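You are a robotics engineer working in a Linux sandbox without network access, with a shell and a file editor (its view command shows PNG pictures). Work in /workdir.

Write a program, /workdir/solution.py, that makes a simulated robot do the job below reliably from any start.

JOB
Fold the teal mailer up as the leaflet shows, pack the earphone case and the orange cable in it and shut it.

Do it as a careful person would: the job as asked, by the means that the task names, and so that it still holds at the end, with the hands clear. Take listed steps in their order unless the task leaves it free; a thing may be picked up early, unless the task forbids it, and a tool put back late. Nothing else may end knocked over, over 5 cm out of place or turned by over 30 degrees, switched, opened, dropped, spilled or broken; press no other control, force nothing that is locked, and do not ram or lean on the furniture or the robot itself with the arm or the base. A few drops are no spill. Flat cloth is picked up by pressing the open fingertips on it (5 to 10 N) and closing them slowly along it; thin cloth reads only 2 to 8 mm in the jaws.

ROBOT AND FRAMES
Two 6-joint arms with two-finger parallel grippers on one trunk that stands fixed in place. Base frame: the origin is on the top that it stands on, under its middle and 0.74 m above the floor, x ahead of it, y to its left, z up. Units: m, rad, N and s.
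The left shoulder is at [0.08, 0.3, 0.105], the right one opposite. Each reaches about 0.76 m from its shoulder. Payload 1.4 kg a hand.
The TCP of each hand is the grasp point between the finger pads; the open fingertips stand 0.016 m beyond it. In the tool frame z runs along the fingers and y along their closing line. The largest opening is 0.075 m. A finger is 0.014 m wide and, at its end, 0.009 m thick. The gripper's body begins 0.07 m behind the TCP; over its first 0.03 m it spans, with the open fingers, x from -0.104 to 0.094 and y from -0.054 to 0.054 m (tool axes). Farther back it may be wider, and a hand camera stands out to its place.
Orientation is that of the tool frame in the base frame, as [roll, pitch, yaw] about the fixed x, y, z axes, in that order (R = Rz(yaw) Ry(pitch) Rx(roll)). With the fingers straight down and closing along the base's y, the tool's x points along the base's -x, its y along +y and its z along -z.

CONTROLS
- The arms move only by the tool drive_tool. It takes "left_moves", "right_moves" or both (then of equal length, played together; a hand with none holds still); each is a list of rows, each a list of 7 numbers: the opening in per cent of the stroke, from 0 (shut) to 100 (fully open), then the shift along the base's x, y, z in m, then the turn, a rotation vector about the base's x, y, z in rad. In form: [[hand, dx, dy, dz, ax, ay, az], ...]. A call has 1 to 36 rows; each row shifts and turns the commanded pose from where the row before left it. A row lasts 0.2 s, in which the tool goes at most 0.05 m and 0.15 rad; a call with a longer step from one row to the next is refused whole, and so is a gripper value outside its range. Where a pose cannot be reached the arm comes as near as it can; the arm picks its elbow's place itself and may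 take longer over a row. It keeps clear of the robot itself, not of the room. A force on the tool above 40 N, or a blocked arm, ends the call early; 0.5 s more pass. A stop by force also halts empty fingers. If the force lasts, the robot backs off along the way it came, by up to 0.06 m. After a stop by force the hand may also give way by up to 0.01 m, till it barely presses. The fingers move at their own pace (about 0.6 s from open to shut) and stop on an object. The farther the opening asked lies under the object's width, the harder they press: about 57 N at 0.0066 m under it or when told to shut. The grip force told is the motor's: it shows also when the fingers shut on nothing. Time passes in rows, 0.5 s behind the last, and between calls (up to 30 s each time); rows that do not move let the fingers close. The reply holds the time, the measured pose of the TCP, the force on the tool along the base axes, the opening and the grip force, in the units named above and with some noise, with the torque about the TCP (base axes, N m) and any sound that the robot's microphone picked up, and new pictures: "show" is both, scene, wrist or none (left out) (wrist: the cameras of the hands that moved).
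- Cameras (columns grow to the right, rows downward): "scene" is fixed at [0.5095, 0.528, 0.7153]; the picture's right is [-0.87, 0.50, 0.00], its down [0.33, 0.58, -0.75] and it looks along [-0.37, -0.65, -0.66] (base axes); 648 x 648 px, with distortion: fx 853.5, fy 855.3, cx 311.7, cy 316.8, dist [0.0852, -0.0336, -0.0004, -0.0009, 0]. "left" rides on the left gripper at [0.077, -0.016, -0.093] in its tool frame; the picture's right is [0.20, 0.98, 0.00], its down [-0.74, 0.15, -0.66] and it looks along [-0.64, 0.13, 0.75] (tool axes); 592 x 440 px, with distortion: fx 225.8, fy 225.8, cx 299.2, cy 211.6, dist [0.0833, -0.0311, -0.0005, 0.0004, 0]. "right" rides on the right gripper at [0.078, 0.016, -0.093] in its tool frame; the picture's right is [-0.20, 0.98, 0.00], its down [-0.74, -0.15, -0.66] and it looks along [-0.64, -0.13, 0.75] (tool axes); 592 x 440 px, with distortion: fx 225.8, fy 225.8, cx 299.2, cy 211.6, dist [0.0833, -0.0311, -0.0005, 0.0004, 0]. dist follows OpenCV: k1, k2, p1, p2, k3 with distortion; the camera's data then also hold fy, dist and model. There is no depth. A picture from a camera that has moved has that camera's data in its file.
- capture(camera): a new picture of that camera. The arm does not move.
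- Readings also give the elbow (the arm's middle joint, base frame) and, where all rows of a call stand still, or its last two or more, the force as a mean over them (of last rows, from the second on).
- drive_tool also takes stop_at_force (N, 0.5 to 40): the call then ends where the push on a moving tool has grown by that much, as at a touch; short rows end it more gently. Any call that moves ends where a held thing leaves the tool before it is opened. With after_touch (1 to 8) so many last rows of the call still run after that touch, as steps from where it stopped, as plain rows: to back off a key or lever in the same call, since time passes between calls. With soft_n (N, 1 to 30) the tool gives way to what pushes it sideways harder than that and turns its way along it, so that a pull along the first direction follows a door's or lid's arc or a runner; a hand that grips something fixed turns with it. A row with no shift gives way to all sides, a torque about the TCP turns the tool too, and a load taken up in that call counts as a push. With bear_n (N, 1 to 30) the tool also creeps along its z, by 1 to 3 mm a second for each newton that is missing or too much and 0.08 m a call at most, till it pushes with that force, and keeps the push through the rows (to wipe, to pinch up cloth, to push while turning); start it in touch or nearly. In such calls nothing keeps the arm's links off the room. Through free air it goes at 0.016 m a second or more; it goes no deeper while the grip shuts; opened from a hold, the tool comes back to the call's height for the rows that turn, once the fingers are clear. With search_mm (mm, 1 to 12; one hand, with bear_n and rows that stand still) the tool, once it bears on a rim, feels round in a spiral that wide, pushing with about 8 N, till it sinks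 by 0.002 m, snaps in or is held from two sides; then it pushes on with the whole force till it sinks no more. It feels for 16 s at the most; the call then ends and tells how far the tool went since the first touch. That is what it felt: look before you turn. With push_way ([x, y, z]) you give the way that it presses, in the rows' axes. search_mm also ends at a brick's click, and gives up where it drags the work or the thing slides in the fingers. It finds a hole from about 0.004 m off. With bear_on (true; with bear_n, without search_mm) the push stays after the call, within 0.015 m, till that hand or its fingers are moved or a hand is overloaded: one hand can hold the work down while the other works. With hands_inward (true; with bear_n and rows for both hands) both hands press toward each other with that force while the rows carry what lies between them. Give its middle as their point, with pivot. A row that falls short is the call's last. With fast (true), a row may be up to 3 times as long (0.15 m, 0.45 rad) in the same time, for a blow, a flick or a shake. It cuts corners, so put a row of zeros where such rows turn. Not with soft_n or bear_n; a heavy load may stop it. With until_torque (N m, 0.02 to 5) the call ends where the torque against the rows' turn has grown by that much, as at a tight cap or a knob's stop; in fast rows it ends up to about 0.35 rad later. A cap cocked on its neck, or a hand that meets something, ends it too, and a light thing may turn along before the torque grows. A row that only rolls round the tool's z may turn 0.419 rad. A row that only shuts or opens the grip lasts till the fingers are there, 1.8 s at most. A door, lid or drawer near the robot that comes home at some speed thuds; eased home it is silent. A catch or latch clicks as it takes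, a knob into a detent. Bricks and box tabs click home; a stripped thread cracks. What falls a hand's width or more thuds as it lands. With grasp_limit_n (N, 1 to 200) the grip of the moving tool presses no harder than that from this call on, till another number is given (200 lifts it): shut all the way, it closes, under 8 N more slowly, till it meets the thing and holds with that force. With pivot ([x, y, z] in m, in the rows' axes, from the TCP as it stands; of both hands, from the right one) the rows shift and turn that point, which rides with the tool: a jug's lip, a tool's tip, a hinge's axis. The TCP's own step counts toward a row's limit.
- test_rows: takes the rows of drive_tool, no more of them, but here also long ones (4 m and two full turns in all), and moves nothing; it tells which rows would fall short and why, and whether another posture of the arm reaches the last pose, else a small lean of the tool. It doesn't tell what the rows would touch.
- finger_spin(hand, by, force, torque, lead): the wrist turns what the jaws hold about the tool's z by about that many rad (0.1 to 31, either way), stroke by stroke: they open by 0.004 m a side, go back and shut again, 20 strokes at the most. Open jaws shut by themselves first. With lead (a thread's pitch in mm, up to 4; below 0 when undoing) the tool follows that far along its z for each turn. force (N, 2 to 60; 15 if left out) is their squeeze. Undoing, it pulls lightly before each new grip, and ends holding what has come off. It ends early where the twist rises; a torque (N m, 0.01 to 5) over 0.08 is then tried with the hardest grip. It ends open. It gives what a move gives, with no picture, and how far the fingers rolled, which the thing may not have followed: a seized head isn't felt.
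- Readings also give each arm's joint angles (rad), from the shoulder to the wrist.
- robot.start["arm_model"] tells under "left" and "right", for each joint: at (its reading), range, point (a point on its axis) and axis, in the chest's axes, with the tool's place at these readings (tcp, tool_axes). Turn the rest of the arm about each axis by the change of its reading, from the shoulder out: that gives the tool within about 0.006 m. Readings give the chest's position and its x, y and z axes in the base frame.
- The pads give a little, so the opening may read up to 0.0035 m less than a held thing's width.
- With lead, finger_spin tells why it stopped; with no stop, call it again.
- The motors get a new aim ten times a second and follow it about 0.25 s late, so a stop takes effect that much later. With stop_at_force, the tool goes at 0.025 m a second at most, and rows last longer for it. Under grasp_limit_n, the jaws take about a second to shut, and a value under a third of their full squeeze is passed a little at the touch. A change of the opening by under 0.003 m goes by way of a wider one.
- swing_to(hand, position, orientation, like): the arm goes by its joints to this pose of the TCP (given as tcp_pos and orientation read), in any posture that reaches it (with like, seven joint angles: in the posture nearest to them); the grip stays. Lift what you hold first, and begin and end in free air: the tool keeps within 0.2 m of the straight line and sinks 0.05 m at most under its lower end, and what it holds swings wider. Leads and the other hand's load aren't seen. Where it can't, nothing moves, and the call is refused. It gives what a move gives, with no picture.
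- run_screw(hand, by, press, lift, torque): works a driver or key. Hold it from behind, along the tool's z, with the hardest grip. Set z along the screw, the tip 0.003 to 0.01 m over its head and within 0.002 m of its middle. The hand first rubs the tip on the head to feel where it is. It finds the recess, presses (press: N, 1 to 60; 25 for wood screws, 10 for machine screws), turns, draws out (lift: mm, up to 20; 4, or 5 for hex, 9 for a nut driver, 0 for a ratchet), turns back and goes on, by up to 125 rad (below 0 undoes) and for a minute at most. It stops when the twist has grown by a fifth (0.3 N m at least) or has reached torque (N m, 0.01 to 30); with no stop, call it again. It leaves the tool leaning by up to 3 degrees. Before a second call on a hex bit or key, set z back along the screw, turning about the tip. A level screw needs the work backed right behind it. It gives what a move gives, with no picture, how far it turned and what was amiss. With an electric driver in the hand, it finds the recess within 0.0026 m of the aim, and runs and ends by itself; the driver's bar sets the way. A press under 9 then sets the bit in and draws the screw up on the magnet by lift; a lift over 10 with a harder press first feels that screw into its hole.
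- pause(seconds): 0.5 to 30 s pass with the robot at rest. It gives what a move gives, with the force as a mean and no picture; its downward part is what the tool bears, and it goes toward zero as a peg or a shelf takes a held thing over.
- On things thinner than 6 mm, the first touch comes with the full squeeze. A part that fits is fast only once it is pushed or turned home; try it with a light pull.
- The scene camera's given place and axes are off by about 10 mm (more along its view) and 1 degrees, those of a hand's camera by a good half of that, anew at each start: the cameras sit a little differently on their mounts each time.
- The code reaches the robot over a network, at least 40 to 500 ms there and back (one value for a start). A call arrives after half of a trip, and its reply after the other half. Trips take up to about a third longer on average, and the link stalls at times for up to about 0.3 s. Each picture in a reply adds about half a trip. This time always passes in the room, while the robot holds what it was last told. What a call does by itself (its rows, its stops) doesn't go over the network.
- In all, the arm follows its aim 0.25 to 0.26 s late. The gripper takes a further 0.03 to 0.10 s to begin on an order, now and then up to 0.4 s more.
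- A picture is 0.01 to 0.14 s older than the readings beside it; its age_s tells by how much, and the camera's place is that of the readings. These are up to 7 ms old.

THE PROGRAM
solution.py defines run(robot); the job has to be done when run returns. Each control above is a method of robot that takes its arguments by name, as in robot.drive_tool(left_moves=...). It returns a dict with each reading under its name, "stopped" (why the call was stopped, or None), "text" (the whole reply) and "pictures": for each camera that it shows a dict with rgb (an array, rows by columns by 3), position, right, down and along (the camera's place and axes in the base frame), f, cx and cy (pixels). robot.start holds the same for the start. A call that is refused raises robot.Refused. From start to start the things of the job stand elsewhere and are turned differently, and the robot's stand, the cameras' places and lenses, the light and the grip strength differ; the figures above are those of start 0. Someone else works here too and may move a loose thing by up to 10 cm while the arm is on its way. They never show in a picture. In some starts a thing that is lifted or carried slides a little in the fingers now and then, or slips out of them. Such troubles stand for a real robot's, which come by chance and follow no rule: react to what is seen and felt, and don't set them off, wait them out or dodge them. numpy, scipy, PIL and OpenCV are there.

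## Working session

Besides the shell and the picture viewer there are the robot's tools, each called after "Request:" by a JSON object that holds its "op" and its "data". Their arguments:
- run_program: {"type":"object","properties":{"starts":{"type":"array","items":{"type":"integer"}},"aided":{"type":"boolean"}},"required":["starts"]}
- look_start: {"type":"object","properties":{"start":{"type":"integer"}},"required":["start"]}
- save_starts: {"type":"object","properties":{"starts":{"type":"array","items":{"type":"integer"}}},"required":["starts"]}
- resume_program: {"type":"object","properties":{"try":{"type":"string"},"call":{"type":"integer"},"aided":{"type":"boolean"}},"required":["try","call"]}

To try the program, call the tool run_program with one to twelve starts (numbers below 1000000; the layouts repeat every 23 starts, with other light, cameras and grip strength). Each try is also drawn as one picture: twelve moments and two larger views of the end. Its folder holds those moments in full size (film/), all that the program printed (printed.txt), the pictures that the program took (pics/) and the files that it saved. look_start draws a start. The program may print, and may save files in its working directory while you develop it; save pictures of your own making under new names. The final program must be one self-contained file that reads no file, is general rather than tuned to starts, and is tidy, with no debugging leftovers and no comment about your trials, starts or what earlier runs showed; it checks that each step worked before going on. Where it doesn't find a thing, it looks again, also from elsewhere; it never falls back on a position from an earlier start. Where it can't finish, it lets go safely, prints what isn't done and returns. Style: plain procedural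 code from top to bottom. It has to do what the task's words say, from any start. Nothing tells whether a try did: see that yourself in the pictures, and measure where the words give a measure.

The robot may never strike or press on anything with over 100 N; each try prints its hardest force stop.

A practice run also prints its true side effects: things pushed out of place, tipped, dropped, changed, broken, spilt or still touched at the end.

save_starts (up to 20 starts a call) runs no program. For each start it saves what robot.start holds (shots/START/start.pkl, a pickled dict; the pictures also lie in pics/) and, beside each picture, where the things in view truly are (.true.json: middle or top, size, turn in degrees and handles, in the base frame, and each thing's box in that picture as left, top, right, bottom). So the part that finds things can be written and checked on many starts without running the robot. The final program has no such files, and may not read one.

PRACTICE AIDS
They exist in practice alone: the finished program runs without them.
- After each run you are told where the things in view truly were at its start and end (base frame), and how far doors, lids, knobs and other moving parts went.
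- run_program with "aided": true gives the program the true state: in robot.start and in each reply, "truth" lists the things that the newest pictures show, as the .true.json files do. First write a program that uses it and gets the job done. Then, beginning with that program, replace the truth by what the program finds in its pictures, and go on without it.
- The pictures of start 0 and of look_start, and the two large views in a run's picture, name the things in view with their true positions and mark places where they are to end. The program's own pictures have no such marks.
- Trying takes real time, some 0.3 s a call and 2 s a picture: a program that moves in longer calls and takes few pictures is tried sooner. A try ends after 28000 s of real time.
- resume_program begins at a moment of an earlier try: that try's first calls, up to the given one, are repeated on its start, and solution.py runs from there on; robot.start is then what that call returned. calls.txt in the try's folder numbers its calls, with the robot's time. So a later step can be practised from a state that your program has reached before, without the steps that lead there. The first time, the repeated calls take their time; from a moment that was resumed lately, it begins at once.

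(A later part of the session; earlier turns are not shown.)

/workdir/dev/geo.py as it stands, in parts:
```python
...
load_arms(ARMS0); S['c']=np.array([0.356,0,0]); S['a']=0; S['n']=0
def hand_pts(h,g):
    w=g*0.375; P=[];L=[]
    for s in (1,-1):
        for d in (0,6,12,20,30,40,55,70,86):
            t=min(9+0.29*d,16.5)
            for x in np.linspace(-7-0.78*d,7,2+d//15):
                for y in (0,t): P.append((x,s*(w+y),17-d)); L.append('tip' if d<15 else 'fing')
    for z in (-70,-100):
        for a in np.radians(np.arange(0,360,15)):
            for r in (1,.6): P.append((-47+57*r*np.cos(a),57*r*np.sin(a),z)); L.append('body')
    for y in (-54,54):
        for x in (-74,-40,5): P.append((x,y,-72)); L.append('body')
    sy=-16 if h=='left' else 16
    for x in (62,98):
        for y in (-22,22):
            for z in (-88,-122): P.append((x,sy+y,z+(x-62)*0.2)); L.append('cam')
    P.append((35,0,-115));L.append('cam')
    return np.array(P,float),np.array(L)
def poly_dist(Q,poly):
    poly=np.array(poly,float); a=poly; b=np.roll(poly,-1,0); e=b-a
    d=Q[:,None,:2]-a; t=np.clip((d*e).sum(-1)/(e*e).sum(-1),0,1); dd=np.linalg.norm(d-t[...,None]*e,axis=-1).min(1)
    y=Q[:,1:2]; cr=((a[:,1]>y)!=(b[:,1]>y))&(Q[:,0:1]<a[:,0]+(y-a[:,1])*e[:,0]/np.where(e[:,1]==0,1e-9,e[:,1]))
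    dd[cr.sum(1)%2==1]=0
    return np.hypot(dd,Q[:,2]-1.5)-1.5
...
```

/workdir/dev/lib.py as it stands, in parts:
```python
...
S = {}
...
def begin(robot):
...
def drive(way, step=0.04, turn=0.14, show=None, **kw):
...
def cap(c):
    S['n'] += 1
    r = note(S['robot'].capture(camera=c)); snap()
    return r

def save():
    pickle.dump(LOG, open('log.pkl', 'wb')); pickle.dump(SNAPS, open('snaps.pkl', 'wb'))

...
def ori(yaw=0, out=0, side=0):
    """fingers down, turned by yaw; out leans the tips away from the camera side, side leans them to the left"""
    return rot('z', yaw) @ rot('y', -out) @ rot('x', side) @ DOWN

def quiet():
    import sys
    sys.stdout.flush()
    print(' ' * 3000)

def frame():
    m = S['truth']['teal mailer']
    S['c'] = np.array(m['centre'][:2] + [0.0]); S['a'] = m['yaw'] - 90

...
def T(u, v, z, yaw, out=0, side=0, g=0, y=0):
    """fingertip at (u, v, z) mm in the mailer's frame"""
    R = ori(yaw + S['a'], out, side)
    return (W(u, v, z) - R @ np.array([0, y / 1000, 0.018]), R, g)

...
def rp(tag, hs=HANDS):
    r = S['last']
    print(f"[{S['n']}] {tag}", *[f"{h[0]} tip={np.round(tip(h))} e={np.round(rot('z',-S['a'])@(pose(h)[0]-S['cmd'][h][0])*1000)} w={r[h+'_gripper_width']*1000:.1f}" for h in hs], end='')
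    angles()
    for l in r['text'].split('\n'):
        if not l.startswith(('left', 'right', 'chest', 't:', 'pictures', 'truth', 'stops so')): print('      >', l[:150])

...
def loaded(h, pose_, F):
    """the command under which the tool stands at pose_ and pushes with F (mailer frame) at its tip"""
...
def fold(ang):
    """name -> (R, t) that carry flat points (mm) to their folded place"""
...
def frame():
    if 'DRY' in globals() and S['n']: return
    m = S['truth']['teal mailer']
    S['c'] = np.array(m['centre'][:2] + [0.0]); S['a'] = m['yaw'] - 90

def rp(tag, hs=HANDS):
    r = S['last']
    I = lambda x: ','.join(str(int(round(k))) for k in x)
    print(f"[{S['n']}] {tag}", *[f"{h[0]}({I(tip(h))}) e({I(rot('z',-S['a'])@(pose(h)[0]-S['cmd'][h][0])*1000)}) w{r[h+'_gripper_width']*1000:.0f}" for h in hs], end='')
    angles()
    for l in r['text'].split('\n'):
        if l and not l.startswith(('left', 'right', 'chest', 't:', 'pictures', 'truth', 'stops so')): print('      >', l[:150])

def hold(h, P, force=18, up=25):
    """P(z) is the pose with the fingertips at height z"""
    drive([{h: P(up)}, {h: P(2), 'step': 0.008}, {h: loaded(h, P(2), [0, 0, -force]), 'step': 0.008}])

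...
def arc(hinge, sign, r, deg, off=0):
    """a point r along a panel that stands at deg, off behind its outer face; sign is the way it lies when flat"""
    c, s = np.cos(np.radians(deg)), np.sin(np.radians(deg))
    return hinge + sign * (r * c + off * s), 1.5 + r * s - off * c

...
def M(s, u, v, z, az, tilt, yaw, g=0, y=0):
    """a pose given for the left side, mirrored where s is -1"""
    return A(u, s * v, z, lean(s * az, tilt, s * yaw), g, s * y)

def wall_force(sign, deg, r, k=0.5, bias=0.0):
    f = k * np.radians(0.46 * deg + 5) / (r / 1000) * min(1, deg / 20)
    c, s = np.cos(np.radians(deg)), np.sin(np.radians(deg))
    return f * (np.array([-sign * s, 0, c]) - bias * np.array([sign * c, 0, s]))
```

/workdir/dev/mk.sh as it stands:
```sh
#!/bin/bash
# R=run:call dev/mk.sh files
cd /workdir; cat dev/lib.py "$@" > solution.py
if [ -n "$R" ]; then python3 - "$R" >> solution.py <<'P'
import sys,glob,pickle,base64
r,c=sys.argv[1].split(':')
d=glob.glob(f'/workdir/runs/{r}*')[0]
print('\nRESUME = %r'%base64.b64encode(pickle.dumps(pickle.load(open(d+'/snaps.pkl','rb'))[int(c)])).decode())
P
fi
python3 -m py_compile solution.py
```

View /workdir/shots/16/pics/000_scene.png

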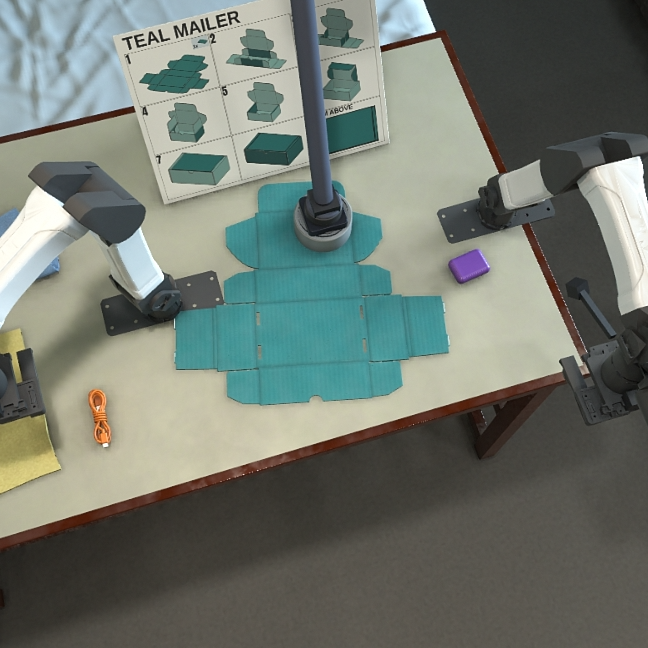

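```bash
cd /workdir; python3 - <<'P'
import re
s=open('dev/geo.py').read()
a=s.index('def hand_pts'); b=s.index('def poly_dist')
s=s[:a]+'''import functools
@functools.lru_cache(None)
def _hand_pts(h,g):
    w=g*0.375; P=[];L=[]
    for s in (1,-1):
        for d in np.r_[0:87:5]:
            t=min(9+0.29*d,16.5)
            for x in np.linspace(-7-0.78*d,7,2+d//8):
                for y in (0,t): P.append((x,s*(w+y),17-d)); L.append('tip' if d<15 else 'fing')
    for z in (-70,-77,-85,-100):
        for x in np.linspace(-104,10,20):
            for y in (np.linspace(-54,54,19) if z==-70 or x in(-104,10) else (-54,54)): P.append((x,y,z)); L.append('body')
    sy=-16 if h=='left' else 16
    for x in np.linspace(64,96,6):
        for y in np.linspace(-18,18,7):
            for z in np.linspace(-86,-118,6): P.append((x,sy+y,z+(x-64)*0.2)); L.append('cam')
    for f in np.linspace(0,1,10): P.append((10+55*f,sy*f,-125+10*f));L.append('cam')
    return np.array(P,float),np.array(L)
def hand_pts(h,g): return _hand_pts(h,int(round(g/4)*4))
'''+s[b:]
open('dev/geo.py','w').write(s)
P
cat >> dev/lib.py <<'E'

def on(panel, ang, u, v, off=0):
    """the place (mailer frame, mm) of a flat point, off under the panel's outer face, and the panel's inner normal"""
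    R, t = fold(ang)[panel]
    return R @ np.array([u, v, -off]) + t, R[:, 2]

def spring(k, deg, r):
    return k * np.radians(0.46 * deg + 5) / (r / 1000) * min(1, max(deg, 0) / 20)

def hand(s):
    return 'left' if s > 0 else 'right'

def push(s, P, F):
    return {hand(s): loaded(hand(s), P, np.array(F) * [1, s, 1])}
E
cat > dev/p6.py <<'E'

def place():
    drive([{'right':(np.array([0.35,-0.35,0.12]),ori(-10),0),'left':(np.array([0.35,0.3,0.12]),ori(0),0)}])
    both=lambda u,v,z:{'left':T(u,v,z,0),'right':T(u,-v,z,0)}
    way=[both(82,168,25),dict(both(82,168,-3),step=0.008),dict(both(82,132,-3),step=0.01)]
    drive(way); rp('squeeze')
    c0,a0=S['c'],S['a']; way=[]
    for f in (.33,.66,1):
        S['c']=c0+(np.array([0.343,0.032,0])-c0)*f; S['a']=a0*(1-f)
        way.append(both(82,132,-3))
    drive(way,step=0.01); rp('pull')
    drive([both(82,170,-3),both(82,170,40)],step=0.02); rp('off'); frame()

def U(u,v,z,az,tilt,roll):
    return M(-1,u,v,z,az,tilt,az-90+roll,100,37)

def back_wall():
    P=lambda z:T(104,60,z,-30,15)
    drive([{'left':P(25),'right':U(-90,165,70,90,30,0)},{'right':U(-160,155,35,90,62,10)},{'right':U(-168,155,12,90,66,10)}]); rp('ready')
    drive([{'left':P(-19)}],step=0.006); rp('press',['left'])
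    drive([{'right':U(-170,105,12,90,66,10)}],step=0.015); rp('under',['right'])
    H=lambda z:M(1,8,60,z,88,54,0)
    drive([{'left':P(25),'step':0.008},{'left':H(45)}]); rp('release'); hold('left',H,25); rp('hold')

def Q(b,r,v,az,tilt,roll,off,k=0.5,bias=0):
    u,z=arc(-56.5,-1,r,b,off); return {'right':loaded('right',U(u,v,z,az,tilt,roll),wall_force(-1,b,r,k,bias))}

def back_wall2():
    drive([Q(20,112,98,90,66,20,6),Q(40,110,95,90,66,38,3),Q(62,108,92,90,66,55,0)],step=0.015); rp('wing')
    drive([Q(85,105,90,90,66,68,-3)],step=0.015); rp('wing')
    drive([Q(105,102,88,90,66,75,-6)],step=0.015); rp('wing')

def back_wall3():
    H=lambda z:M(1,8,60,z,88,54,0)
    drive([Q(122,100,86,90,64,78,-7)],step=0.015); rp('wing')
    drive([Q(138,98,85,90,60,80,-8)],step=0.015); rp('wing')
    drive([Q(148,98,85,90,58,80,-8)],step=0.015); rp('wing')
    drive([Q(122,100,86,90,64,78,-3,0.2),Q(100,102,88,90,66,75,0,0),Q(80,105,90,90,66,68,5,0),Q(66,108,95,92,66,60,12,0),Q(66,108,170,95,66,60,12,0)],step=0.02); rp('out')
    drive([{'right':U(-20,210,100,92,40,30)},{'left':H(4),'step':0.015},{'left':H(25)}]); rp('off')

def front_wall():
    frame(); S['ang']=dict(B=70)
    H=lambda z:M(1,-14,-15,z,100,30,-85)
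    def P(f,az,tilt,r,off,k=0.45):
        u,z=arc(56.5,1,r,f,off); return loaded('right',M(-1,u,35,z,az,tilt,0),wall_force(1,f,r,k))
    drive([{'right':M(-1,100,150,70,100,35,0),'left':M(1,0,50,25,100,36,-60)},{'right':M(-1,138,50,20,88,62,0),'left':H(25)}]); hold('left',H,22); rp('hold'); S['ang']=None
    drive([{'right':M(-1,136,35,-28,88,62,0)},{'right':M(-1,110,35,-28,74,64,0)}],step=0.02); rp('under',['right'])
    drive([{'right':P(*a)} for a in ((0,74,64,54,22),(30,75,64,52,13),(60,75,62,50,9),(90,72,58,50,9))],step=0.012); rp('fold 90')
    drive([{'right':P(*a)} for a in ((115,72,54,48,9),(135,75,50,48,8),(155,77,48,48,7))],step=0.012); rp('fold',['right'])
    drive([{'right':P(f,80,47,r,off,0)} for f,r,off in ((135,48,10),(110,48,12),(80,48,14),(72,90,14))],step=0.015); rp('back')

def HB(s,z):
    return M(s,0,40,z,90,30,-90)

def front_ear(s):
    h=hand(s)
    def P(f,g=100,rho=38,r=22,off=6,k=0.16):
        p,n=on('EFl',dict(F=80,EFl=f),56.5+r,90+rho,off)
        return push(s,M(s,*p,90,38,-90,g,-(g*0.375+4.5)),n*spring(k,f,rho))
    drive([{h:M(s,95,135,85,90,38,-90,100,-42)},{h:M(s,90,130,22,90,38,-90,100,-42)}]); rp('ready',[h])
    drive([P(0),P(30),P(60),P(90)],step=0.012); rp('ear',[h])
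    drive([P(110),P(128)],step=0.012); rp('ear',[h])
    drive([{h:M(s,56,54,22,90,38,-90,60),'n':3},{h:M(s,56,54,22,90,38,-90,18),'n':4}],step=0.012); rp('pinch',[h])
    drive([{h:M(s,56,58,22,90,38,-90,100),'n':3},{h:M(s,56,112,30,90,38,-90,100)}],step=0.02); rp('out',[h])

def back_ear(s):
    h=hand(s)
    def P(f,rho=38,r=24,off=8,k=0.16):
        p,n=on('EBl',dict(B=74,EBl=f),-56.5-r,90+rho,off)
        return push(s,M(s,*p,90,55,0),n*spring(k,f,rho))
    drive([{h:M(s,30,175,60,90,45,-45)},{h:M(s,-30,180,35,90,55,0)},{h:M(s,-92,175,25,90,55,0)},{h:M(s,-92,130,22,90,55,0)}]); rp('ready',[h])
    drive([P(0,off=18),P(30,off=12),P(60),P(90)],step=0.012); rp('ear',[h])
    drive([P(115),P(140)],step=0.012); rp('ear',[h])
    drive([P(160)],step=0.012); rp('ear',[h])
    drive([P(140,k=0),P(110,k=0),P(80,k=0,off=14),{h:M(s,-15,135,45,90,50,0)}],step=0.02); rp('out',[h])
E
cat > dev/m.py <<'E'

def run(robot):
    begin(robot)
    back_wall3(); front_wall()
    S['ang']=dict(B=70,F=76)
    front_ear(-1); S['ang']=dict(B=70,F=76,EFr=85); back_ear(-1)
    cap('scene')
    save(); quiet()
E
R=030:12 dev/mk.sh dev/p6.py dev/m.py; python3 dev/dry.py 16
```

```text
dry okDRY call 18 near l:Wl/cam=-1@1
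DRY call 19 near l:L/body=-1@5 l:EBl/cam=-1@5 l:table/fing=-46@16 l:B/body=-1@7 l:base/fing=-1@8 l:B/fing=-1@9 l:Wl/body=-1@14
DRY call 25 near r:EFr/fing=-1@0
DRY call 30 near r:EBr/fing=-1@2
DRY call 31 near r:Wr/cam=3@2
DRY call 32 near r:EBr/fing=-1@0 r:B/fing=-1@1
DRY call 33 near r:Wr/cam=0@1
```

```bash
cd /workdir; sed -i "s/'left':M(1,0,50,25,100,36,-60)}/'left':M(1,28,70,25,92,42,-45)}/" dev/p6.py; R=030:12 dev/mk.sh dev/p6.py dev/m.py; python3 dev/dry.py 16 2>&1 | grep -v 'call 19'; cat dev/pr.sh
```

```text
DRY call 25 near r:EFr/fing=-1@0
DRY call 30 near r:EBr/fing=-1@2
DRY call 31 near r:Wr/cam=3@2
DRY call 32 near r:EBr/fing=-1@0 r:B/fing=-1@1
DRY call 33 near r:Wr/cam=0@1
dry ok
#!/bin/bash
d=$(ls -d /workdir/runs/${1}* | sort -V | tail -1); echo $d; grep -v '^ *$' $d/printed.txt | cut -c1-${W:-220}
```

Request:
{"op": "resume_program", "data": {"try": "030_start16", "call": 12, "aided": true}}

```text
start 16: the program ran to its end; ended at 81 s after 22 calls; force stops 0; side effects: parcel is still touched; picture: runs/031_start16/film.png
truly, at the start (base frame, m): teal mailer middle [0.182, -0.076, 0.002], turned 77.0 degrees; earphone case middle [0.148, 0.215, 0.01], turned 98.0 degrees; teal mailer inside top [0.179, -0.075, 0.003], turned 77.0 degrees; orange cable middle [0.228, -0.438, 0.009], turned 178.0 degrees; yellow cloth middle [0.181, -0.615, 0.006]; teal mailer right inner wall middle [0.226, 0.113, 0.002], turned to 0.0 degrees (shut 90.0, open 0.0); blue towel middle [-0.093, -0.617, 0.01]; teal mailer right wall top middle [0.218, 0.08, 0.002], turned to 0.0 degrees (shut 90.0, open 0.0); teal mailer left inner wall middle [0.139, -0.265, 0.002], turned to 0.0 degrees (shut 90.0, open 0.0); teal mailer right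 front ear middle [0.292, 0.017, 0.002], turned to -0.0 degrees (shut 90.0, open 0.0); teal mailer right outer wall middle [0.21, 0.046, 0.002], turned to -0.0 degrees (shut 90.0, open 0.0); teal mailer left wall top middle [0.147, -0.232, 0.002], turned to 0.0 degrees (shut 90.0, open 0.0); teal mailer left front ear middle [0.241, -0.207, 0.002], turned to -0.0 degrees (shut 90.0, open 0.0); teal mailer left outer wall middle [0.155, -0.198, 0.002], turned to -0.0 degrees (shut 90.0, open 0.0); teal mailer right back ear middle [0.123, 0.056, 0.002], turned to 0.0 degrees (shut 90.0, open 0.0); teal mailer left back ear middle [0.072, -0.169, 0.002], turned to 0.0 degrees (shut 90.0, open 0.0)
truly, at the end (base frame, m): teal mailer middle [0.342, 0.031, 0.002], turned 88.0 degrees; earphone case middle [0.148, 0.215, 0.01], turned 98.0 degrees; teal mailer inside top [0.338, 0.031, 0.003], turned 88.0 degrees; orange cable middle [0.228, -0.438, 0.009], turned 178.0 degrees; teal mailer left wall top middle [0.337, -0.129, 0.002], turned to 1.0 degrees (shut 90.0, open 0.0); teal mailer left outer wall middle [0.338, -0.094, 0.002], turned to 0.1 degrees (shut 90.0, open 0.0); teal mailer back wall middle [0.26, 0.034, 0.02], turned to 35.5 degrees (shut 90.0, open 0.0); teal mailer left back ear middle [0.273, -0.056, 0.039], turned to 91.7 degrees (shut 90.0, open 0.0); teal mailer left inner wall middle [0.336, -0.163, 0.002], turned to 0.0 degrees (shut 90.0, open 0.0); teal mailer front wall middle [0.406, 0.029, 0.032], turned to 76.0 degrees (shut 90.0, open 0.0); teal mailer left front ear middle [0.402, -0.085, 0.031], turned to 1.3 degrees (shut 90.0, open 0.0); teal mailer left lid wing middle [0.194, -0.065, 0.081], turned to 35.6 degrees (shut 90.0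, open 0.0); teal mailer right outer wall middle [0.345, 0.156, 0.002], turned to 0.1 degrees (shut 90.0, open 0.0); teal mailer right back ear middle [0.264, 0.148, 0.019], turned to 0.6 degrees (shut 90.0, open 0.0); teal mailer lid middle [0.189, 0.036, 0.07], turned to -0.4 degrees (shut 90.0, open 0.0); teal mailer right front ear middle [0.411, 0.144, 0.03], turned to -4.4 degrees (shut 90.0, open 0.0)
truly, parts that move: teal mailer right inner wall turns from 90 (shut) to 0 (open) degrees: 0 at the start, 0 to 0 on the way, -0 at the end; teal mailer right wall top turns from 90 (shut) to 0 (open) degrees: 0 at the start, 0 to 0 on the way, 0 at the end; teal mailer left inner wall turns from 90 (shut) to 0 (open) degrees: 0 at the start, 0 to 0 on the way, 0 at the end; teal mailer right front ear turns from 90 (shut) to 0 (open) degrees: -0 at the start, -16.6 to -0 on the way, -4.4 at the end; teal mailer right outer wall turns from 90 (shut) to 0 (open) degrees: -0 at the start, -0 to 0.9 on the way, 0.1 at the end; teal mailer left wall top turns from 90 (shut) to 0 (open) degrees: 0 at the start, 0 to 1.1 on the way, 1 at the end; teal mailer left front ear turns from 90 (shut) to 0 (open) degrees: -0 at the start, -16.6 to 9.4 on the way, 1.3 at the end; teal mailer left outer wall turns from 90 (shut) to 0 (open) degrees: -0 at the start, -0.8 to 0.1 on the way, 0.1 at the end
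```

```bash
cd /workdir; dev/pr.sh
```

```text
/workdir/runs/031_start16
[13] wing l(9,60,3) e(18,-50,85) w0 r(44,-87,83) e(-9,2,6) w75   [341, 29, 2] 89.0 0 B=121 F=-2 L=3 Wl=-12 Wr=23
[14] wing l(9,60,3) e(18,-50,85) w0 r(59,-86,64) e(-12,5,18) w75   [341, 29, 2] 89.0 0 B=128 F=-2 Wl=-25 Wr=55
[15] wing l(9,60,3) e(18,-50,85) w0 r(66,-87,49) e(-10,5,23) w75   [341, 29, 2] 89.0 0 B=128 Wl=-24 Wr=73
[16] out l(9,60,3) e(18,-50,85) w0 r(-81,-164,111) e(-2,1,-1) w74   [341, 29, 2] 89.0 0 B=63 F=-2 Wl=-10 Wr=36
[17] off l(6,60,22) e(-2,0,-3) w0 r(0,-186,123) e(0,0,2) w74   [341, 29, 2] 90.0 0 B=63 F=-2 Wl=-10 Wr=36
[19] hold l(-18,-9,-4) e(51,-58,53) w0 r(138,-52,20) e(-1,-1,0) w0   [341, 29, 2] 90.0 0 B=63 F=-2 Wr=36
[20] under r(122,-36,-24) e(11,-2,4) w0   [341, 29, 2] 90.0 0 B=63 Wr=36
[21] fold 90 l(-18,-9,-4) e(51,-58,53) w0 r(52,-35,47) e(15,-3,-7) w0   [341, 29, 2] 89.0 0 B=63 F=104 Wr=36
[22] fold r(25,-37,26) e(41,21,44) w0   [341, 29, 2] 89.0 0 B=63 EFl=-16 EFr=-16 F=143 Wr=36
[23] back l(-18,-9,-4) e(51,-58,53) w0 r(96,-35,83) e(-1,0,0) w0   [341, 29, 2] 89.0 0 B=63 EFl=-4 EFr=-4 F=76 Wr=36
[24] ready r(133,-131,24) e(1,-1,2) w75   [341, 29, 2] 89.0 0 B=63 EFl=-4 EFr=-4 F=76 Wr=36
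[25] ear r(90,-95,40) e(23,-14,2) w75   [341, 29, 2] 89.0 0 B=63 EFl=-4 EFr=9 F=106 Wr=36
[26] ear r(98,-65,47) e(8,-11,4) w75   [341, 29, 2] 89.0 0 B=63 EFl=-4 F=103 Wr=36
REACH ['right hand out of reach, approached as far as the arm can: row 1 (row 1: the arm would meet the other arm; short by 0.008 m and 0.035 rad)']
STOPPED None
[27] pinch r(96,-64,46) e(0,0,0) w45   [341, 29, 2] 89.0 0 B=63 EFl=-4 F=91 Wr=36
REACH ['right hand out of reach, approached as far as the arm can: row 1 (row 1: the arm would meet the other arm; short by 0.005 m and 0.017 rad)']
STOPPED None
[28] out r(93,-63,46) e(0,0,0) w75   [341, 29, 2] 89.0 0 B=63 EFl=-4 F=108 Wr=36
[29] ready r(-109,-120,9) e(-17,10,-14) w0   [342, 31, 2] 88.0 0 B=64 EFl=-4 F=76 Wr=36
[30] ear r(-41,-86,29) e(-14,7,-13) w0   [342, 31, 2] 88.0 0 B=70 EBr=94 EFl=-4 F=76 Wr=36
[31] ear r(-61,-56,24) e(-7,6,-10) w0   [342, 31, 2] 88.0 0 B=45 EBr=169 EFl=-4 F=76 Wr=36
[32] ear r(-75,-48,19) e(-3,9,-8) w0   [342, 31, 2] 88.0 0 B=21 EBr=172 EFl=-4 F=76 Wr=36
[33] out r(-29,-124,34) e(-14,10,-11) w0   [342, 31, 2] 88.0 0 B=36 EBr=92 EFl=-4 F=76 Wr=36
```

```bash
cd /workdir; python3 - <<'P'
s=open('dev/p6.py').read()
s=s[:s.index('def HB(')]
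s+='''
def G(s,z=22,g=0,u=56.5,v=12):
    return M(s,u,v,z,90,28,-90,g)

def pinch_front(s):
    h=hand(s)
    drive([{h:G(s,85,100,62)},{h:G(s,22,100,60),'step':0.02},{h:G(s,22,0),'n':4}]); rp('pinch',[h])

def unpinch(s):
    h=hand(s)
    drive([{h:G(s,22,100,60),'n':4},{h:G(s,90,100,60)}])

def front_ear(s):
    h=hand(s)
    def P(f,az,rho=38,r=22,off=8,k=0.16):
        p,n=on('EFl',dict(F=90,EFl=f),56.5+r,90+rho,off)
        return push(s,M(s,*p,az,55,az-90),n*spring(k,f,rho))
    drive([{h:M(s,0,170,40,95,55,5)},{h:M(s,80,172,28,100,55,10)},{h:M(s,80,130,22,100,55,10)}]); rp('ready',[h])
    drive([P(0,100,off=12),P(30,100),P(60,100),P(90,102)],step=0.012); rp('ear',[h])
    drive([P(115,104),P(135,106)],step=0.012); rp('ear',[h])
    drive([P(155,108)],step=0.012); rp('ear',[h])
    drive([P(135,104,k=0),P(110,100,k=0),P(80,95,k=0,off=14),{h:M(s,10,150,45,90,50,0)}],step=0.02); rp('out',[h])

def back_ear(s,B=66):
    h=hand(s)
    def P(f,rho=38,r=24,off=8,k=0.16):
        p,n=on('EBl',dict(B=B,EBl=f),-56.5-r,90+rho,off)
        return push(s,M(s,*p,90,55,0),n*spring(k,f,rho))
    drive([{h:M(s,-30,185,45,90,52,0)},{h:M(s,-96,175,25,90,55,0)},{h:M(s,-96,130,22,90,55,0)}]); rp('ready',[h])
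    drive([P(0,off=18),P(30,off=12),P(60),P(90)],step=0.012); rp('ear',[h])
    drive([P(115),P(140)],step=0.012); rp('ear',[h])
    drive([P(152)],step=0.012); rp('ear',[h])
    drive([P(135,k=0),P(110,k=0),P(80,k=0,off=14),{h:M(s,-15,135,45,90,52,0)}],step=0.02); rp('out',[h])
'''
open('dev/p6.py','w').write(s)
P
cat > dev/m.py <<'E'

def run(robot):
    begin(robot)
    H=lambda z:M(1,-14,-15,z,100,30,-85)
    S['ang']=dict(B=63,F=76,Wr=36)
    drive([{'left':H(4),'step':0.015},{'left':H(30)},{'left':M(1,0,60,80,92,30,-80)},{'left':M(1,0,170,90,90,40,-40),'right':G(-1,95,100,75,30)}]); rp('off'); frame()
    pinch_front(-1); S['ang']=dict(B=63,F=90,Wr=36)
    back_ear(1); S['ang']['EBl']=80; front_ear(1); S['ang']['EFl']=80
    unpinch(-1); drive([{'right':M(-1,30,170,100,90,40,-45),'left':M(1,30,120,95,90,35,-45,100)}])
    pinch_front(1)
    back_ear(-1); S['ang']['EBr']=80; front_ear(-1)
    cap('scene')
    save(); quiet()
E
R=031:23 dev/mk.sh dev/p6.py dev/m.py; python3 dev/dry.py 16
```

```text
dry okDRY call 24 near l:table/fing=-38@0 l:B/body=-1@0 l:B/fing=-1@0 l:EBl/cam=-1@0 l:L/body=-1@0 l:base/fing=-1@0 l:Wl/body=1@0
DRY call 26 near l:EBl/fing=-1@9
DRY call 27 near l:EBl/fing=-1@0
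DRY call 28 near l:Wl/cam=0@3
DRY call 29 near l:B/fing=-1@0 l:EBl/fing=-1@0 l:Wl/cam=-1@0
DRY call 30 near l:Wl/cam=-1@0
DRY call 32 near l:EFl/fing=-1@3
DRY call 33 near l:EFl/fing=-1@1 l:F/fing=-1@3
DRY call 34 near l:EFl/fing=-1@0 l:F/fing=-1@0
DRY call 35 near l:EFl/fing=-1@0 l:F/fing=-1@0
DRY call 38 near l:F/fing=-1@12
DRY call 39 near r:EBr/fing=-1@9
DRY call 40 near r:EBr/fing=-1@0
DRY call 42 near r:EBr/fing=-1@0
DRY call 45 near r:EFr/fing=-1@3
DRY call 46 near r:Wr/cam=-1@1 r:EFr/fing=-1@2 r:F/fing=-1@3
DRY call 47 near r:EFr/fing=-1@0 r:F/fing=-1@0 r:Wr/cam=-1@0
DRY call 48 near r:EFr/fing=-1@0 r:F/fing=-1@0 r:Wr/cam=-1@0
```

```bash
cd /workdir; sed -i "s/M(s,\*p,az,55,az-90)/M(s,*p,az,55,az-104)/; s/M(s,\*p,90,55,0)/M(s,*p,90,55,-14)/; s/M(s,-96,130,22,90,55,0)/M(s,-96,130,22,90,55,-10)/" dev/p6.py; R=031:23 dev/mk.sh dev/p6.py dev/m.py; python3 dev/dry.py 16 2>&1 | grep -E 'cam|margin|gap|body'
```

```text
DRY call 24 near l:table/fing=-38@0 l:B/body=-1@0 l:B/fing=-1@0 l:EBl/cam=-1@0 l:L/body=-1@0 l:base/fing=-1@0 l:Wl/body=1@0
DRY call 35 near l:EFl/fing=-1@0 l:F/fing=-1@0 l:Wl/cam=3@1
DRY call 42 near r:B/fing=-1@1 r:EBr/fing=-1@1 r:Wr/body=0@1
DRY call 46 near r:EFr/fing=-1@1 r:Wr/cam=-1@3 r:F/fing=-1@3
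DRY call 47 near r:EFr/fing=-1@0 r:Wr/cam=-1@0 r:F/fing=-1@1
DRY call 48 near r:EFr/fing=-1@0 r:F/fing=-1@0 r:Wr/cam=-1@0
```

Request:
{"op": "resume_program", "data": {"try": "031_start16", "call": 23, "aided": true}}

```text
start 16: the program ran to its end; ended at 114 s after 26 calls; force stops 0; side effects: parcel front is still touched; picture: runs/032_start16/film.png
truly, at the start (base frame, m): teal mailer middle [0.182, -0.076, 0.002], turned 77.0 degrees; earphone case middle [0.148, 0.215, 0.01], turned 98.0 degrees; teal mailer inside top [0.179, -0.075, 0.003], turned 77.0 degrees; orange cable middle [0.228, -0.438, 0.009], turned 178.0 degrees; yellow cloth middle [0.181, -0.615, 0.006]; teal mailer right inner wall middle [0.226, 0.113, 0.002], turned to 0.0 degrees (shut 90.0, open 0.0); blue towel middle [-0.093, -0.617, 0.01]; teal mailer right wall top middle [0.218, 0.08, 0.002], turned to 0.0 degrees (shut 90.0, open 0.0); teal mailer left inner wall middle [0.139, -0.265, 0.002], turned to 0.0 degrees (shut 90.0, open 0.0); teal mailer right front ear middle [0.292, 0.017, 0.002], turned to -0.0 degrees (shut 90.0, open 0.0); teal mailer right outer wall middle [0.21, 0.046, 0.002], turned to -0.0 degrees (shut 90.0, open 0.0); teal mailer left wall top middle [0.147, -0.232, 0.002], turned to 0.0 degrees (shut 90.0, open 0.0); teal mailer left front ear middle [0.241, -0.207, 0.002], turned to -0.0 degrees (shut 90.0, open 0.0); teal mailer left outer wall middle [0.155, -0.198, 0.002], turned to -0.0 degrees (shut 90.0, open 0.0); teal mailer right back ear middle [0.123, 0.056, 0.002], turned to 0.0 degrees (shut 90.0, open 0.0); teal mailer left back ear middle [0.072, -0.169, 0.002], turned to 0.0 degrees (shut 90.0, open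 0.0)
truly, at the end (base frame, m): teal mailer middle [0.346, 0.028, 0.002], turned 90.0 degrees; earphone case middle [0.148, 0.215, 0.01], turned 98.0 degrees; teal mailer inside top [0.342, 0.028, 0.004], turned 90.0 degrees; orange cable middle [0.228, -0.438, 0.009], turned 178.0 degrees; teal mailer front wall middle [0.401, 0.028, 0.034], turned to 92.7 degrees (shut 90.0, open 0.0); teal mailer left wall top middle [0.347, -0.132, 0.002], turned to -0.0 degrees (shut 90.0, open 0.0); teal mailer left inner wall middle [0.347, -0.166, 0.003], turned to 0.0 degrees (shut 90.0, open 0.0); teal mailer left outer wall middle [0.347, -0.097, 0.002], turned to 0.6 degrees (shut 90.0, open 0.0); teal mailer right front ear middle [0.377, 0.128, 0.032], turned to 67.6 degrees (shut 90.0, open 0.0); teal mailer left back ear middle [0.288, -0.064, 0.041], turned to 86.3 degrees (shut 90.0, open 0.0); teal mailer left front ear middle [0.379, -0.05, 0.031], turned to 117.7 degrees (shut 90.0, open 0.0); teal mailer right outer wall middle [0.346, 0.153, 0.003], turned to -0.6 degrees (shut 90.0, open 0.0); teal mailer back wall middle [0.268, 0.028, 0.025], turned to 48.0 degrees (shut 90.0, open 0.0); teal mailer right back ear middle [0.287, 0.123, 0.041], turned to 78.8 degrees (shut 90.0, open 0.0); teal mailer left lid wing middle [0.22, -0.073, 0.098], turned to 36.6 degrees (shut 90.0, open 0.0); teal mailer right wall top middle [0.345, 0.188, 0.003], turned to 1.2 degrees (shut 90.0, open 0.0)
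truly, parts that move: teal mailer right inner wall turns from 90 (shut) to 0 (open) degrees: 0 at the start, 0 to 0.4 on the way, 0.4 at the end; teal mailer right wall top turns from 90 (shut) to 0 (open) degrees: 0 at the start, 0 to 1.5 on the way, 1.2 at the end; teal mailer left inner wall turns from 90 (shut) to 0 (open) degrees: 0 at the start, 0 to 0 on the way, 0 at the end; teal mailer right front ear turns from 90 (shut) to 0 (open) degrees: -0 at the start, -16.6 to 123.2 on the way, 67.6 at the end; teal mailer right outer wall turns from 90 (shut) to 0 (open) degrees: -0 at the start, -2.4 to 0.9 on the way, -0.6 at the end; teal mailer left wall top turns from 90 (shut) to 0 (open) degrees: 0 at the start, 0 to 0 on the way, -0 at the end; teal mailer left front ear turns from 90 (shut) to 0 (open) degrees: -0 at the start, -16.6 to 118 on the way, 117.7 at the end; teal mailer left outer wall turns from 90 (shut) to 0 (open) degrees: -0 at the start, -0 to 0.6 on the way, 0.6 at the end
```

```bash
cd /workdir; dev/pr.sh
```

```text
/workdir/runs/032_start16
[24] off l(-1,170,89) e(-1,0,-1) w0 r(75,-29,93) e(0,1,-2) w75   [341, 29, 2] 89.0 0 B=62 EFl=-5 EFr=-5 F=76 Wl=-10
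[25] pinch r(58,-10,25) e(1,1,3) w2   [343, 27, 2] 92.0 0 B=59 EFl=-5 EFr=-5 F=93 Wl=-10
[26] ready l(-93,132,20) e(3,1,-2) w0   [343, 27, 2] 92.0 0 B=59 EFl=-5 EFr=-5 F=93 Wl=-10
[27] ear l(-35,95,41) e(-2,2,-4) w0   [344, 26, 2] 92.0 0 B=61 EBl=85 EFl=-5 EFr=-5 F=93 Wl=-10
[28] ear l(-54,64,35) e(4,1,-1) w0   [344, 26, 2] 92.0 0 B=44 EBl=142 EFl=-5 EFr=-5 F=93 Wl=-10
[29] ear l(-60,60,31) e(7,2,0) w0   [344, 26, 2] 92.0 0 B=40 EBl=155 EFl=-5 EFr=-5 F=93 Wl=-10
[30] out l(-16,133,44) e(-1,-2,-1) w0   [344, 26, 2] 92.0 0 B=48 EBl=79 EFl=-5 EFr=-5 F=93 Wl=-10
[31] ready l(79,127,17) e(-1,-3,-5) w0   [344, 26, 2] 92.0 0 B=49 EBl=79 EFl=-5 EFr=-5 F=93
[32] ear l(27,104,21) e(11,12,-7) w0   [341, 25, 2] 92.0 0 B=49 EBl=79 EFl=67 EFr=-5 F=93 Wl=-10
[33] ear l(34,76,22) e(-6,10,-12) w0   [345, 22, 2] 91.0 0 B=49 EBl=79 EFl=122 EFr=-5 F=93 Wl=-10
[34] ear l(43,70,21) e(-16,10,-14) w0   [352, 18, 2] 89.0 0 B=49 EBl=79 EFl=123 EFr=-5 F=93 Wl=-10
[35] out l(8,147,46) e(-2,-3,1) w0   [346, 24, 2] 91.0 0 B=50 EBl=79 EFl=123 EFr=-5 F=93 Wl=-10
[38] pinch l(58,10,23) e(2,-1,1) w2   [346, 24, 2] 90.0 1 B=50 EBl=79 EFl=69 EFr=-5 F=93 Wr=37
[39] ready r(-101,-134,17) e(-5,-4,-4) w0   [346, 26, 2] 90.0 0 B=48 EBl=79 EBr=-4 EFl=68 EFr=-5 F=93 Wr=37
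[40] ear r(-34,-97,43) e(-2,-4,-2) w0   [347, 29, 2] 90.0 1 B=67 EBl=79 EBr=86 EFl=68 EFr=-5 F=93 Ol=-2 Wr=37
[41] ear r(-58,-67,35) e(1,-2,0) w0   [347, 29, 3] 90.0 1 B=45 EBl=79 EBr=153 EFl=68 EFr=-5 F=93 Ol=-2 Wr=37
[42] ear r(-65,-63,29) e(5,-2,0) w0   [347, 29, 3] 90.0 1 B=39 EBl=79 EBr=168 EFl=68 EFr=-5 F=93 Ol=-2 Wr=37
[43] out r(-17,-133,46) e(-2,2,1) w0   [347, 29, 3] 90.0 1 B=46 Cl=2 EBl=79 EBr=86 EFl=68 EFr=-5 F=93 Ol=-2 Wr=37
[44] ready r(83,-131,22) e(3,-1,0) w0   [346, 29, 3] 90.0 1 B=46 EBl=79 EBr=86 EFl=68 EFr=-6 F=93 Ol=-2
[45] ear r(21,-98,24) e(4,-6,-5) w0   [341, 26, 2] 89.0 1 B=47 EBl=79 EBr=86 EFl=68 EFr=85 F=92 Wr=37
[46] ear r(31,-73,24) e(-12,-9,-13) w0   [345, 29, 2] 90.0 0 B=47 EBl=79 EBr=86 EFl=68 EFr=117 F=93 Wr=37
[47] ear r(39,-68,24) e(-22,-10,-15) w0   [350, 33, 2] 92.0 1 B=48 EBl=79 EBr=86 EFl=68 EFr=118 F=93 Wr=37
[48] out r(8,-149,44) e(-2,1,-1) w0   [346, 28, 2] 90.0 1 B=48 EBl=79 EBr=86 EFl=68 EFr=118 F=93 Wr=37
```

```bash
cd /workdir; python3 - <<'P'
s=open('dev/p6.py').read()
s=s[:s.index('def G(s')]
s+='''
def G(s,z=22,g=0,u=57.5,v=42,tilt=33):
    return M(s,u,v,z,82,tilt,-90,g)

def pinch_front(s):
    h=hand(s)
    drive([{h:G(s,85,100,64)},{h:G(s,22,100,61),'step':0.02},{h:G(s,22,45,60),'n':2}]+[{h:G(s,22,g)} for g in (36,28,21,15,10,5,0,0)]); rp('pinch',[h])

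def unpinch(s):
    h=hand(s)
    drive([{h:G(s,22,g,58)} for g in (10,20,30,40)]+[{h:G(s,90,40,66)}])

def front_ear(s):
    h=hand(s)
    V=lambda u,v,z:M(s,u,v,z,90,36,-90)
    def P(f,rho=40,r=22,off=9,k=0.16):
        p,n=on('EFl',dict(F=86,EFl=f),56.5+r,90+rho,off)
        return push(s,V(*p),n*spring(k,f,rho))
    drive([{h:V(50,140,85)},{h:V(88,132,80)},{h:V(88,130,22)}]); rp('ready',[h])
    drive([P(0,off=12),P(30),P(60),P(90)],step=0.012); rp('ear',[h])
    drive([P(115),P(140)],step=0.012); rp('ear',[h])
    drive([P(165)],step=0.012); rp('ear',[h])
    drive([P(140,k=0),P(110,k=0),P(80,k=0,off=14),{h:V(20,130,85)}],step=0.02); rp('out',[h])

def back_ear(s,B=62):
    h=hand(s)
    def P(f,r=24,down=0,rho=39,off=8,k=0.16):
        p,n=on('EBl',dict(B=B,EBl=f),-56.5-r,90+rho,off)
        return push(s,M(s,*p,90,55,-14),(n-[0,0,down])*spring(k,f,rho))
    drive([{h:M(s,-10,185,70,90,48,-30)},{h:M(s,-100,175,25,90,55,-10)},{h:M(s,-100,132,22,90,55,-10)}]); rp('ready',[h])
    drive([P(0,off=18),P(30,off=12),P(60),P(90,22,0.3)],step=0.012); rp('ear',[h])
    drive([P(115,17,0.5),P(138,12,0.6)],step=0.012); rp('ear',[h])
    drive([P(155,10,0.6)],step=0.012); rp('ear',[h])
    drive([P(135,12,k=0),P(110,16,k=0),P(80,20,k=0,off=14),{h:M(s,-15,140,45,90,52,-10)}],step=0.02); rp('out',[h])

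def chain(o,b):
    return dict(Ol=o,Cl=b/2,Il=b/2)

def under_chain(s):
    h,k=hand(s),hand(-s)
    U=lambda v,z:M(s,12,v,z,90,58,0)
    drive([{h:U(245,50)},{h:U(245,15),k:G(-s,77),'step':0.012}]); rp('lifted')
    S['c']=S['c']-[0.02,0,0]
    drive([{h:U(245,15),k:G(-s,77)},{h:U(203,15)}],step=0.012); rp('under')
    drive([{k:G(-s,22)},push(-s,G(-s,22),[0,0,-12])],step=0.01); rp('down')

def one_finger(s,o,b,tilt,rho=38,off=8,k=0.3):
    p,n=on('Il',chain(o,b),12,163.2+rho,off)
    return push(s,M(s,*p,90,tilt,0),n*spring(k,b/2,rho+4))

def two_fingers(s,o,b,r,rho=38,down=0,k=0.3,gap=0):
    a=chain(o,b)
    p,n=on('Il',a,12,163.2+rho,4.5); q,m=on('Ol',a,12,93.3+r,4.5+gap)
    Ni=spring(k,b/2,rho+4); Fi=n*Ni
    No=max(0,spring(k,o,r)-((p[1]-93.3)*Fi[2]-(p[2]-1.5)*Fi[1])/r)*(gap==0)
    d=q-p; tilt=np.degrees(np.arctan2(-d[2],d[1])); w=np.linalg.norm(d)-9
    F=Fi+m*No-[0,0,down]
    print('      o%d b%d mid'%(o,b),np.round((p+q)/2),'tilt %.0f w %.0f F'%(tilt,w),np.round(F,1))
    return push(s,M(s,*(p+q)/2,90,tilt,0,np.clip(w/0.75,0,100)),F)

def side_wall(s):
    h=hand(s)
    drive([one_finger(s,22,10,58,off=16),one_finger(s,38,26,58,off=10),one_finger(s,55,55,55)],step=0.012); rp('raise')
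    drive([one_finger(s,66,80,48)],step=0.012); rp('raise')
    drive([dict(two_fingers(s,70,88,50,gap=4),n=4)],step=0.012); rp('open')
    drive([dict(two_fingers(s,82,110,42),n=4)],step=0.012); rp('roll')
    drive([dict(two_fingers(s,89,135,36),n=4)],step=0.012); rp('roll')
    drive([dict(two_fingers(s,90,160,31),n=4)],step=0.012); rp('roll')
    drive([dict(two_fingers(s,90,180,25),n=4)],step=0.012); rp('roll')
'''
open('dev/p6.py','w').write(s)
P
cat > dev/m.py <<'E'

def run(robot):
    begin(robot)
    H=lambda z:M(1,-14,-15,z,100,30,-85)
    S['ang']=dict(B=63,F=76,Wr=36)
    drive([{'left':H(4),'step':0.015},{'left':H(30)},{'left':M(1,0,60,80,92,30,-80)},{'left':M(1,0,170,90,90,40,-40),'right':G(-1,95,100,75)}]); rp('off'); frame()
    pinch_front(-1); S['ang']=dict(B=63,F=86,Wr=36)
    back_ear(1); S['ang']['EBl']=80; front_ear(1); S['ang']['EFl']=80
    unpinch(-1); drive([{'right':G(-1,95,0,60,130)}])
    pinch_front(1)
    front_ear(-1); S['ang']['EFr']=80; back_ear(-1); S['ang']['EBr']=80
    under_chain(-1); side_wall(-1)
    cap('scene')
    save(); quiet()
E
R=031:23 dev/mk.sh dev/p6.py dev/m.py; python3 dev/dry.py 16 2>&1 | grep -E 'cam|margin|gap|body|rror|ok'
```

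```text
DRY call 24 near l:table/fing=-38@0 l:B/body=-1@0 l:B/fing=-1@0 l:EBl/cam=-1@0 l:L/body=-1@0 l:base/fing=-1@0 l:Wl/body=1@0
DRY call 29 near l:B/fing=-1@0 l:EBl/fing=-1@0 l:EFl/body=3@0
DRY call 30 near l:EFl/body=1@0
DRY call 34 gap 0.001 L13-R13 row 2
DRY call 35 gap 0.003 L13-R13 row 0
DRY call 42 gap 0.002 L13-R13 row 2
DRY call 43 gap 0.003 L13-R13 row 0
DRY call 47 near r:B/fing=-1@0 r:EBr/fing=-1@0 r:Wr/body=-1@1
dry ok
```

```bash
cd /workdir; sed -i "s/v=42,tilt=33/v=45,tilt=37/; s/M(s,u,v,z,90,36,-90)/M(s,u,v,z,90,39,-90)/" dev/p6.py; R=031:23 dev/mk.sh dev/p6.py dev/m.py; python3 dev/dry.py 16 2>&1 | grep -E 'cam|margin|gap|rror|ok'
```

```text
DRY call 24 near l:table/fing=-38@0 l:B/body=-1@0 l:B/fing=-1@0 l:EBl/cam=-1@0 l:L/body=-1@0 l:base/fing=-1@0 l:Wl/body=1@0
dry ok
```

Request:
{"op": "resume_program", "data": {"try": "031_start16", "call": 23, "aided": true}}

```text
start 16: the program ran to its end; ended at 138 s after 36 calls; force stops 0; side effects: parcel front is still touched; parcel flap is still touched; parcel left side is still touched; parcel left inner is still touched; picture: runs/033_start16/film.png
truly, at the start (base frame, m): teal mailer middle [0.182, -0.076, 0.002], turned 77.0 degrees; earphone case middle [0.148, 0.215, 0.01], turned 98.0 degrees; teal mailer inside top [0.179, -0.075, 0.003], turned 77.0 degrees; orange cable middle [0.228, -0.438, 0.009], turned 178.0 degrees; yellow cloth middle [0.181, -0.615, 0.006]; teal mailer right inner wall middle [0.226, 0.113, 0.002], turned to 0.0 degrees (shut 90.0, open 0.0); blue towel middle [-0.093, -0.617, 0.01]; teal mailer right wall top middle [0.218, 0.08, 0.002], turned to 0.0 degrees (shut 90.0, open 0.0); teal mailer left inner wall middle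 [0.139, -0.265, 0.002], turned to 0.0 degrees (shut 90.0, open 0.0); teal mailer right front ear middle [0.292, 0.017, 0.002], turned to -0.0 degrees (shut 90.0, open 0.0); teal mailer right outer wall middle [0.21, 0.046, 0.002], turned to -0.0 degrees (shut 90.0, open 0.0); teal mailer left wall top middle [0.147, -0.232, 0.002], turned to 0.0 degrees (shut 90.0, open 0.0); teal mailer left front ear middle [0.241, -0.207, 0.002], turned to -0.0 degrees (shut 90.0, open 0.0); teal mailer left outer wall middle [0.155, -0.198, 0.002], turned to -0.0 degrees (shut 90.0, open 0.0); teal mailer right back ear middle [0.123, 0.056, 0.002], turned to 0.0 degrees (shut 90.0, open 0.0); teal mailer left back ear middle [0.072, -0.169, 0.002], turned to 0.0 degrees (shut 90.0, open 0.0)
truly, at the end (base frame, m): teal mailer middle [0.322, 0.028, 0.002], turned 88.0 degrees; earphone case middle [0.148, 0.215, 0.01], turned 98.0 degrees; teal mailer inside top [0.318, 0.029, 0.003], turned 88.0 degrees; orange cable middle [0.228, -0.438, 0.009], turned 178.0 degrees; teal mailer left wall top middle [0.319, -0.061, 0.064], turned to 97.7 degrees (shut 90.0, open 0.0); teal mailer left outer wall middle [0.318, -0.065, 0.033], turned to 90.4 degrees (shut 90.0, open 0.0); teal mailer left inner wall middle [0.319, -0.047, 0.034], turned to 61.7 degrees (shut 90.0, open 0.0); teal mailer right front ear middle [0.359, 0.118, 0.032], turned to 86.5 degrees (shut 90.0, open 0.0); teal mailer front wall middle [0.38, 0.026, 0.033], turned to 88.7 degrees (shut 90.0, open 0.0); teal mailer right outer wall middle [0.328, 0.153, 0.002], turned to 0.3 degrees (shut 90.0, open 0.0); teal mailer left back ear middle [0.236, -0.058, 0.031], turned to 90.0 degrees (shut 90.0, open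 0.0); teal mailer back wall middle [0.235, 0.032, 0.006], turned to 8.4 degrees (shut 90.0, open 0.0); teal mailer right back ear middle [0.244, 0.129, 0.03], turned to 73.6 degrees (shut 90.0, open 0.0); teal mailer right inner wall middle [0.331, 0.222, 0.002], turned to -0.0 degrees (shut 90.0, open 0.0); teal mailer left lid wing middle [0.146, -0.065, 0.03], turned to 36.6 degrees (shut 90.0, open 0.0); teal mailer lid middle [0.149, 0.036, 0.017], turned to -2.3 degrees (shut 90.0, open 0.0)
truly, parts that move: teal mailer right inner wall turns from 90 (shut) to 0 (open) degrees: 0 at the start, 0 to 0 on the way, -0 at the end; teal mailer right wall top turns from 90 (shut) to 0 (open) degrees: 0 at the start, 0 to 0 on the way, -0 at the end; teal mailer left inner wall turns from 90 (shut) to 0 (open) degrees: 0 at the start, 0 to 61.7 on the way, 61.7 at the end; teal mailer right front ear turns from 90 (shut) to 0 (open) degrees: -0 at the start, -5.2 to 172 on the way, 86.5 at the end; teal mailer right outer wall turns from 90 (shut) to 0 (open) degrees: -0 at the start, -0 to 0.4 on the way, 0.3 at the end; teal mailer left wall top turns from 90 (shut) to 0 (open) degrees: 0 at the start, 0 to 100.3 on the way, 97.7 at the end; teal mailer left front ear turns from 90 (shut) to 0 (open) degrees: -0 at the start, -5 to 172 on the way, 91.8 at the end; teal mailer left outer wall turns from 90 (shut) to 0 (open) degrees: -0 at the start, -0 to 90.5 on the way, 90.4 at the end
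```

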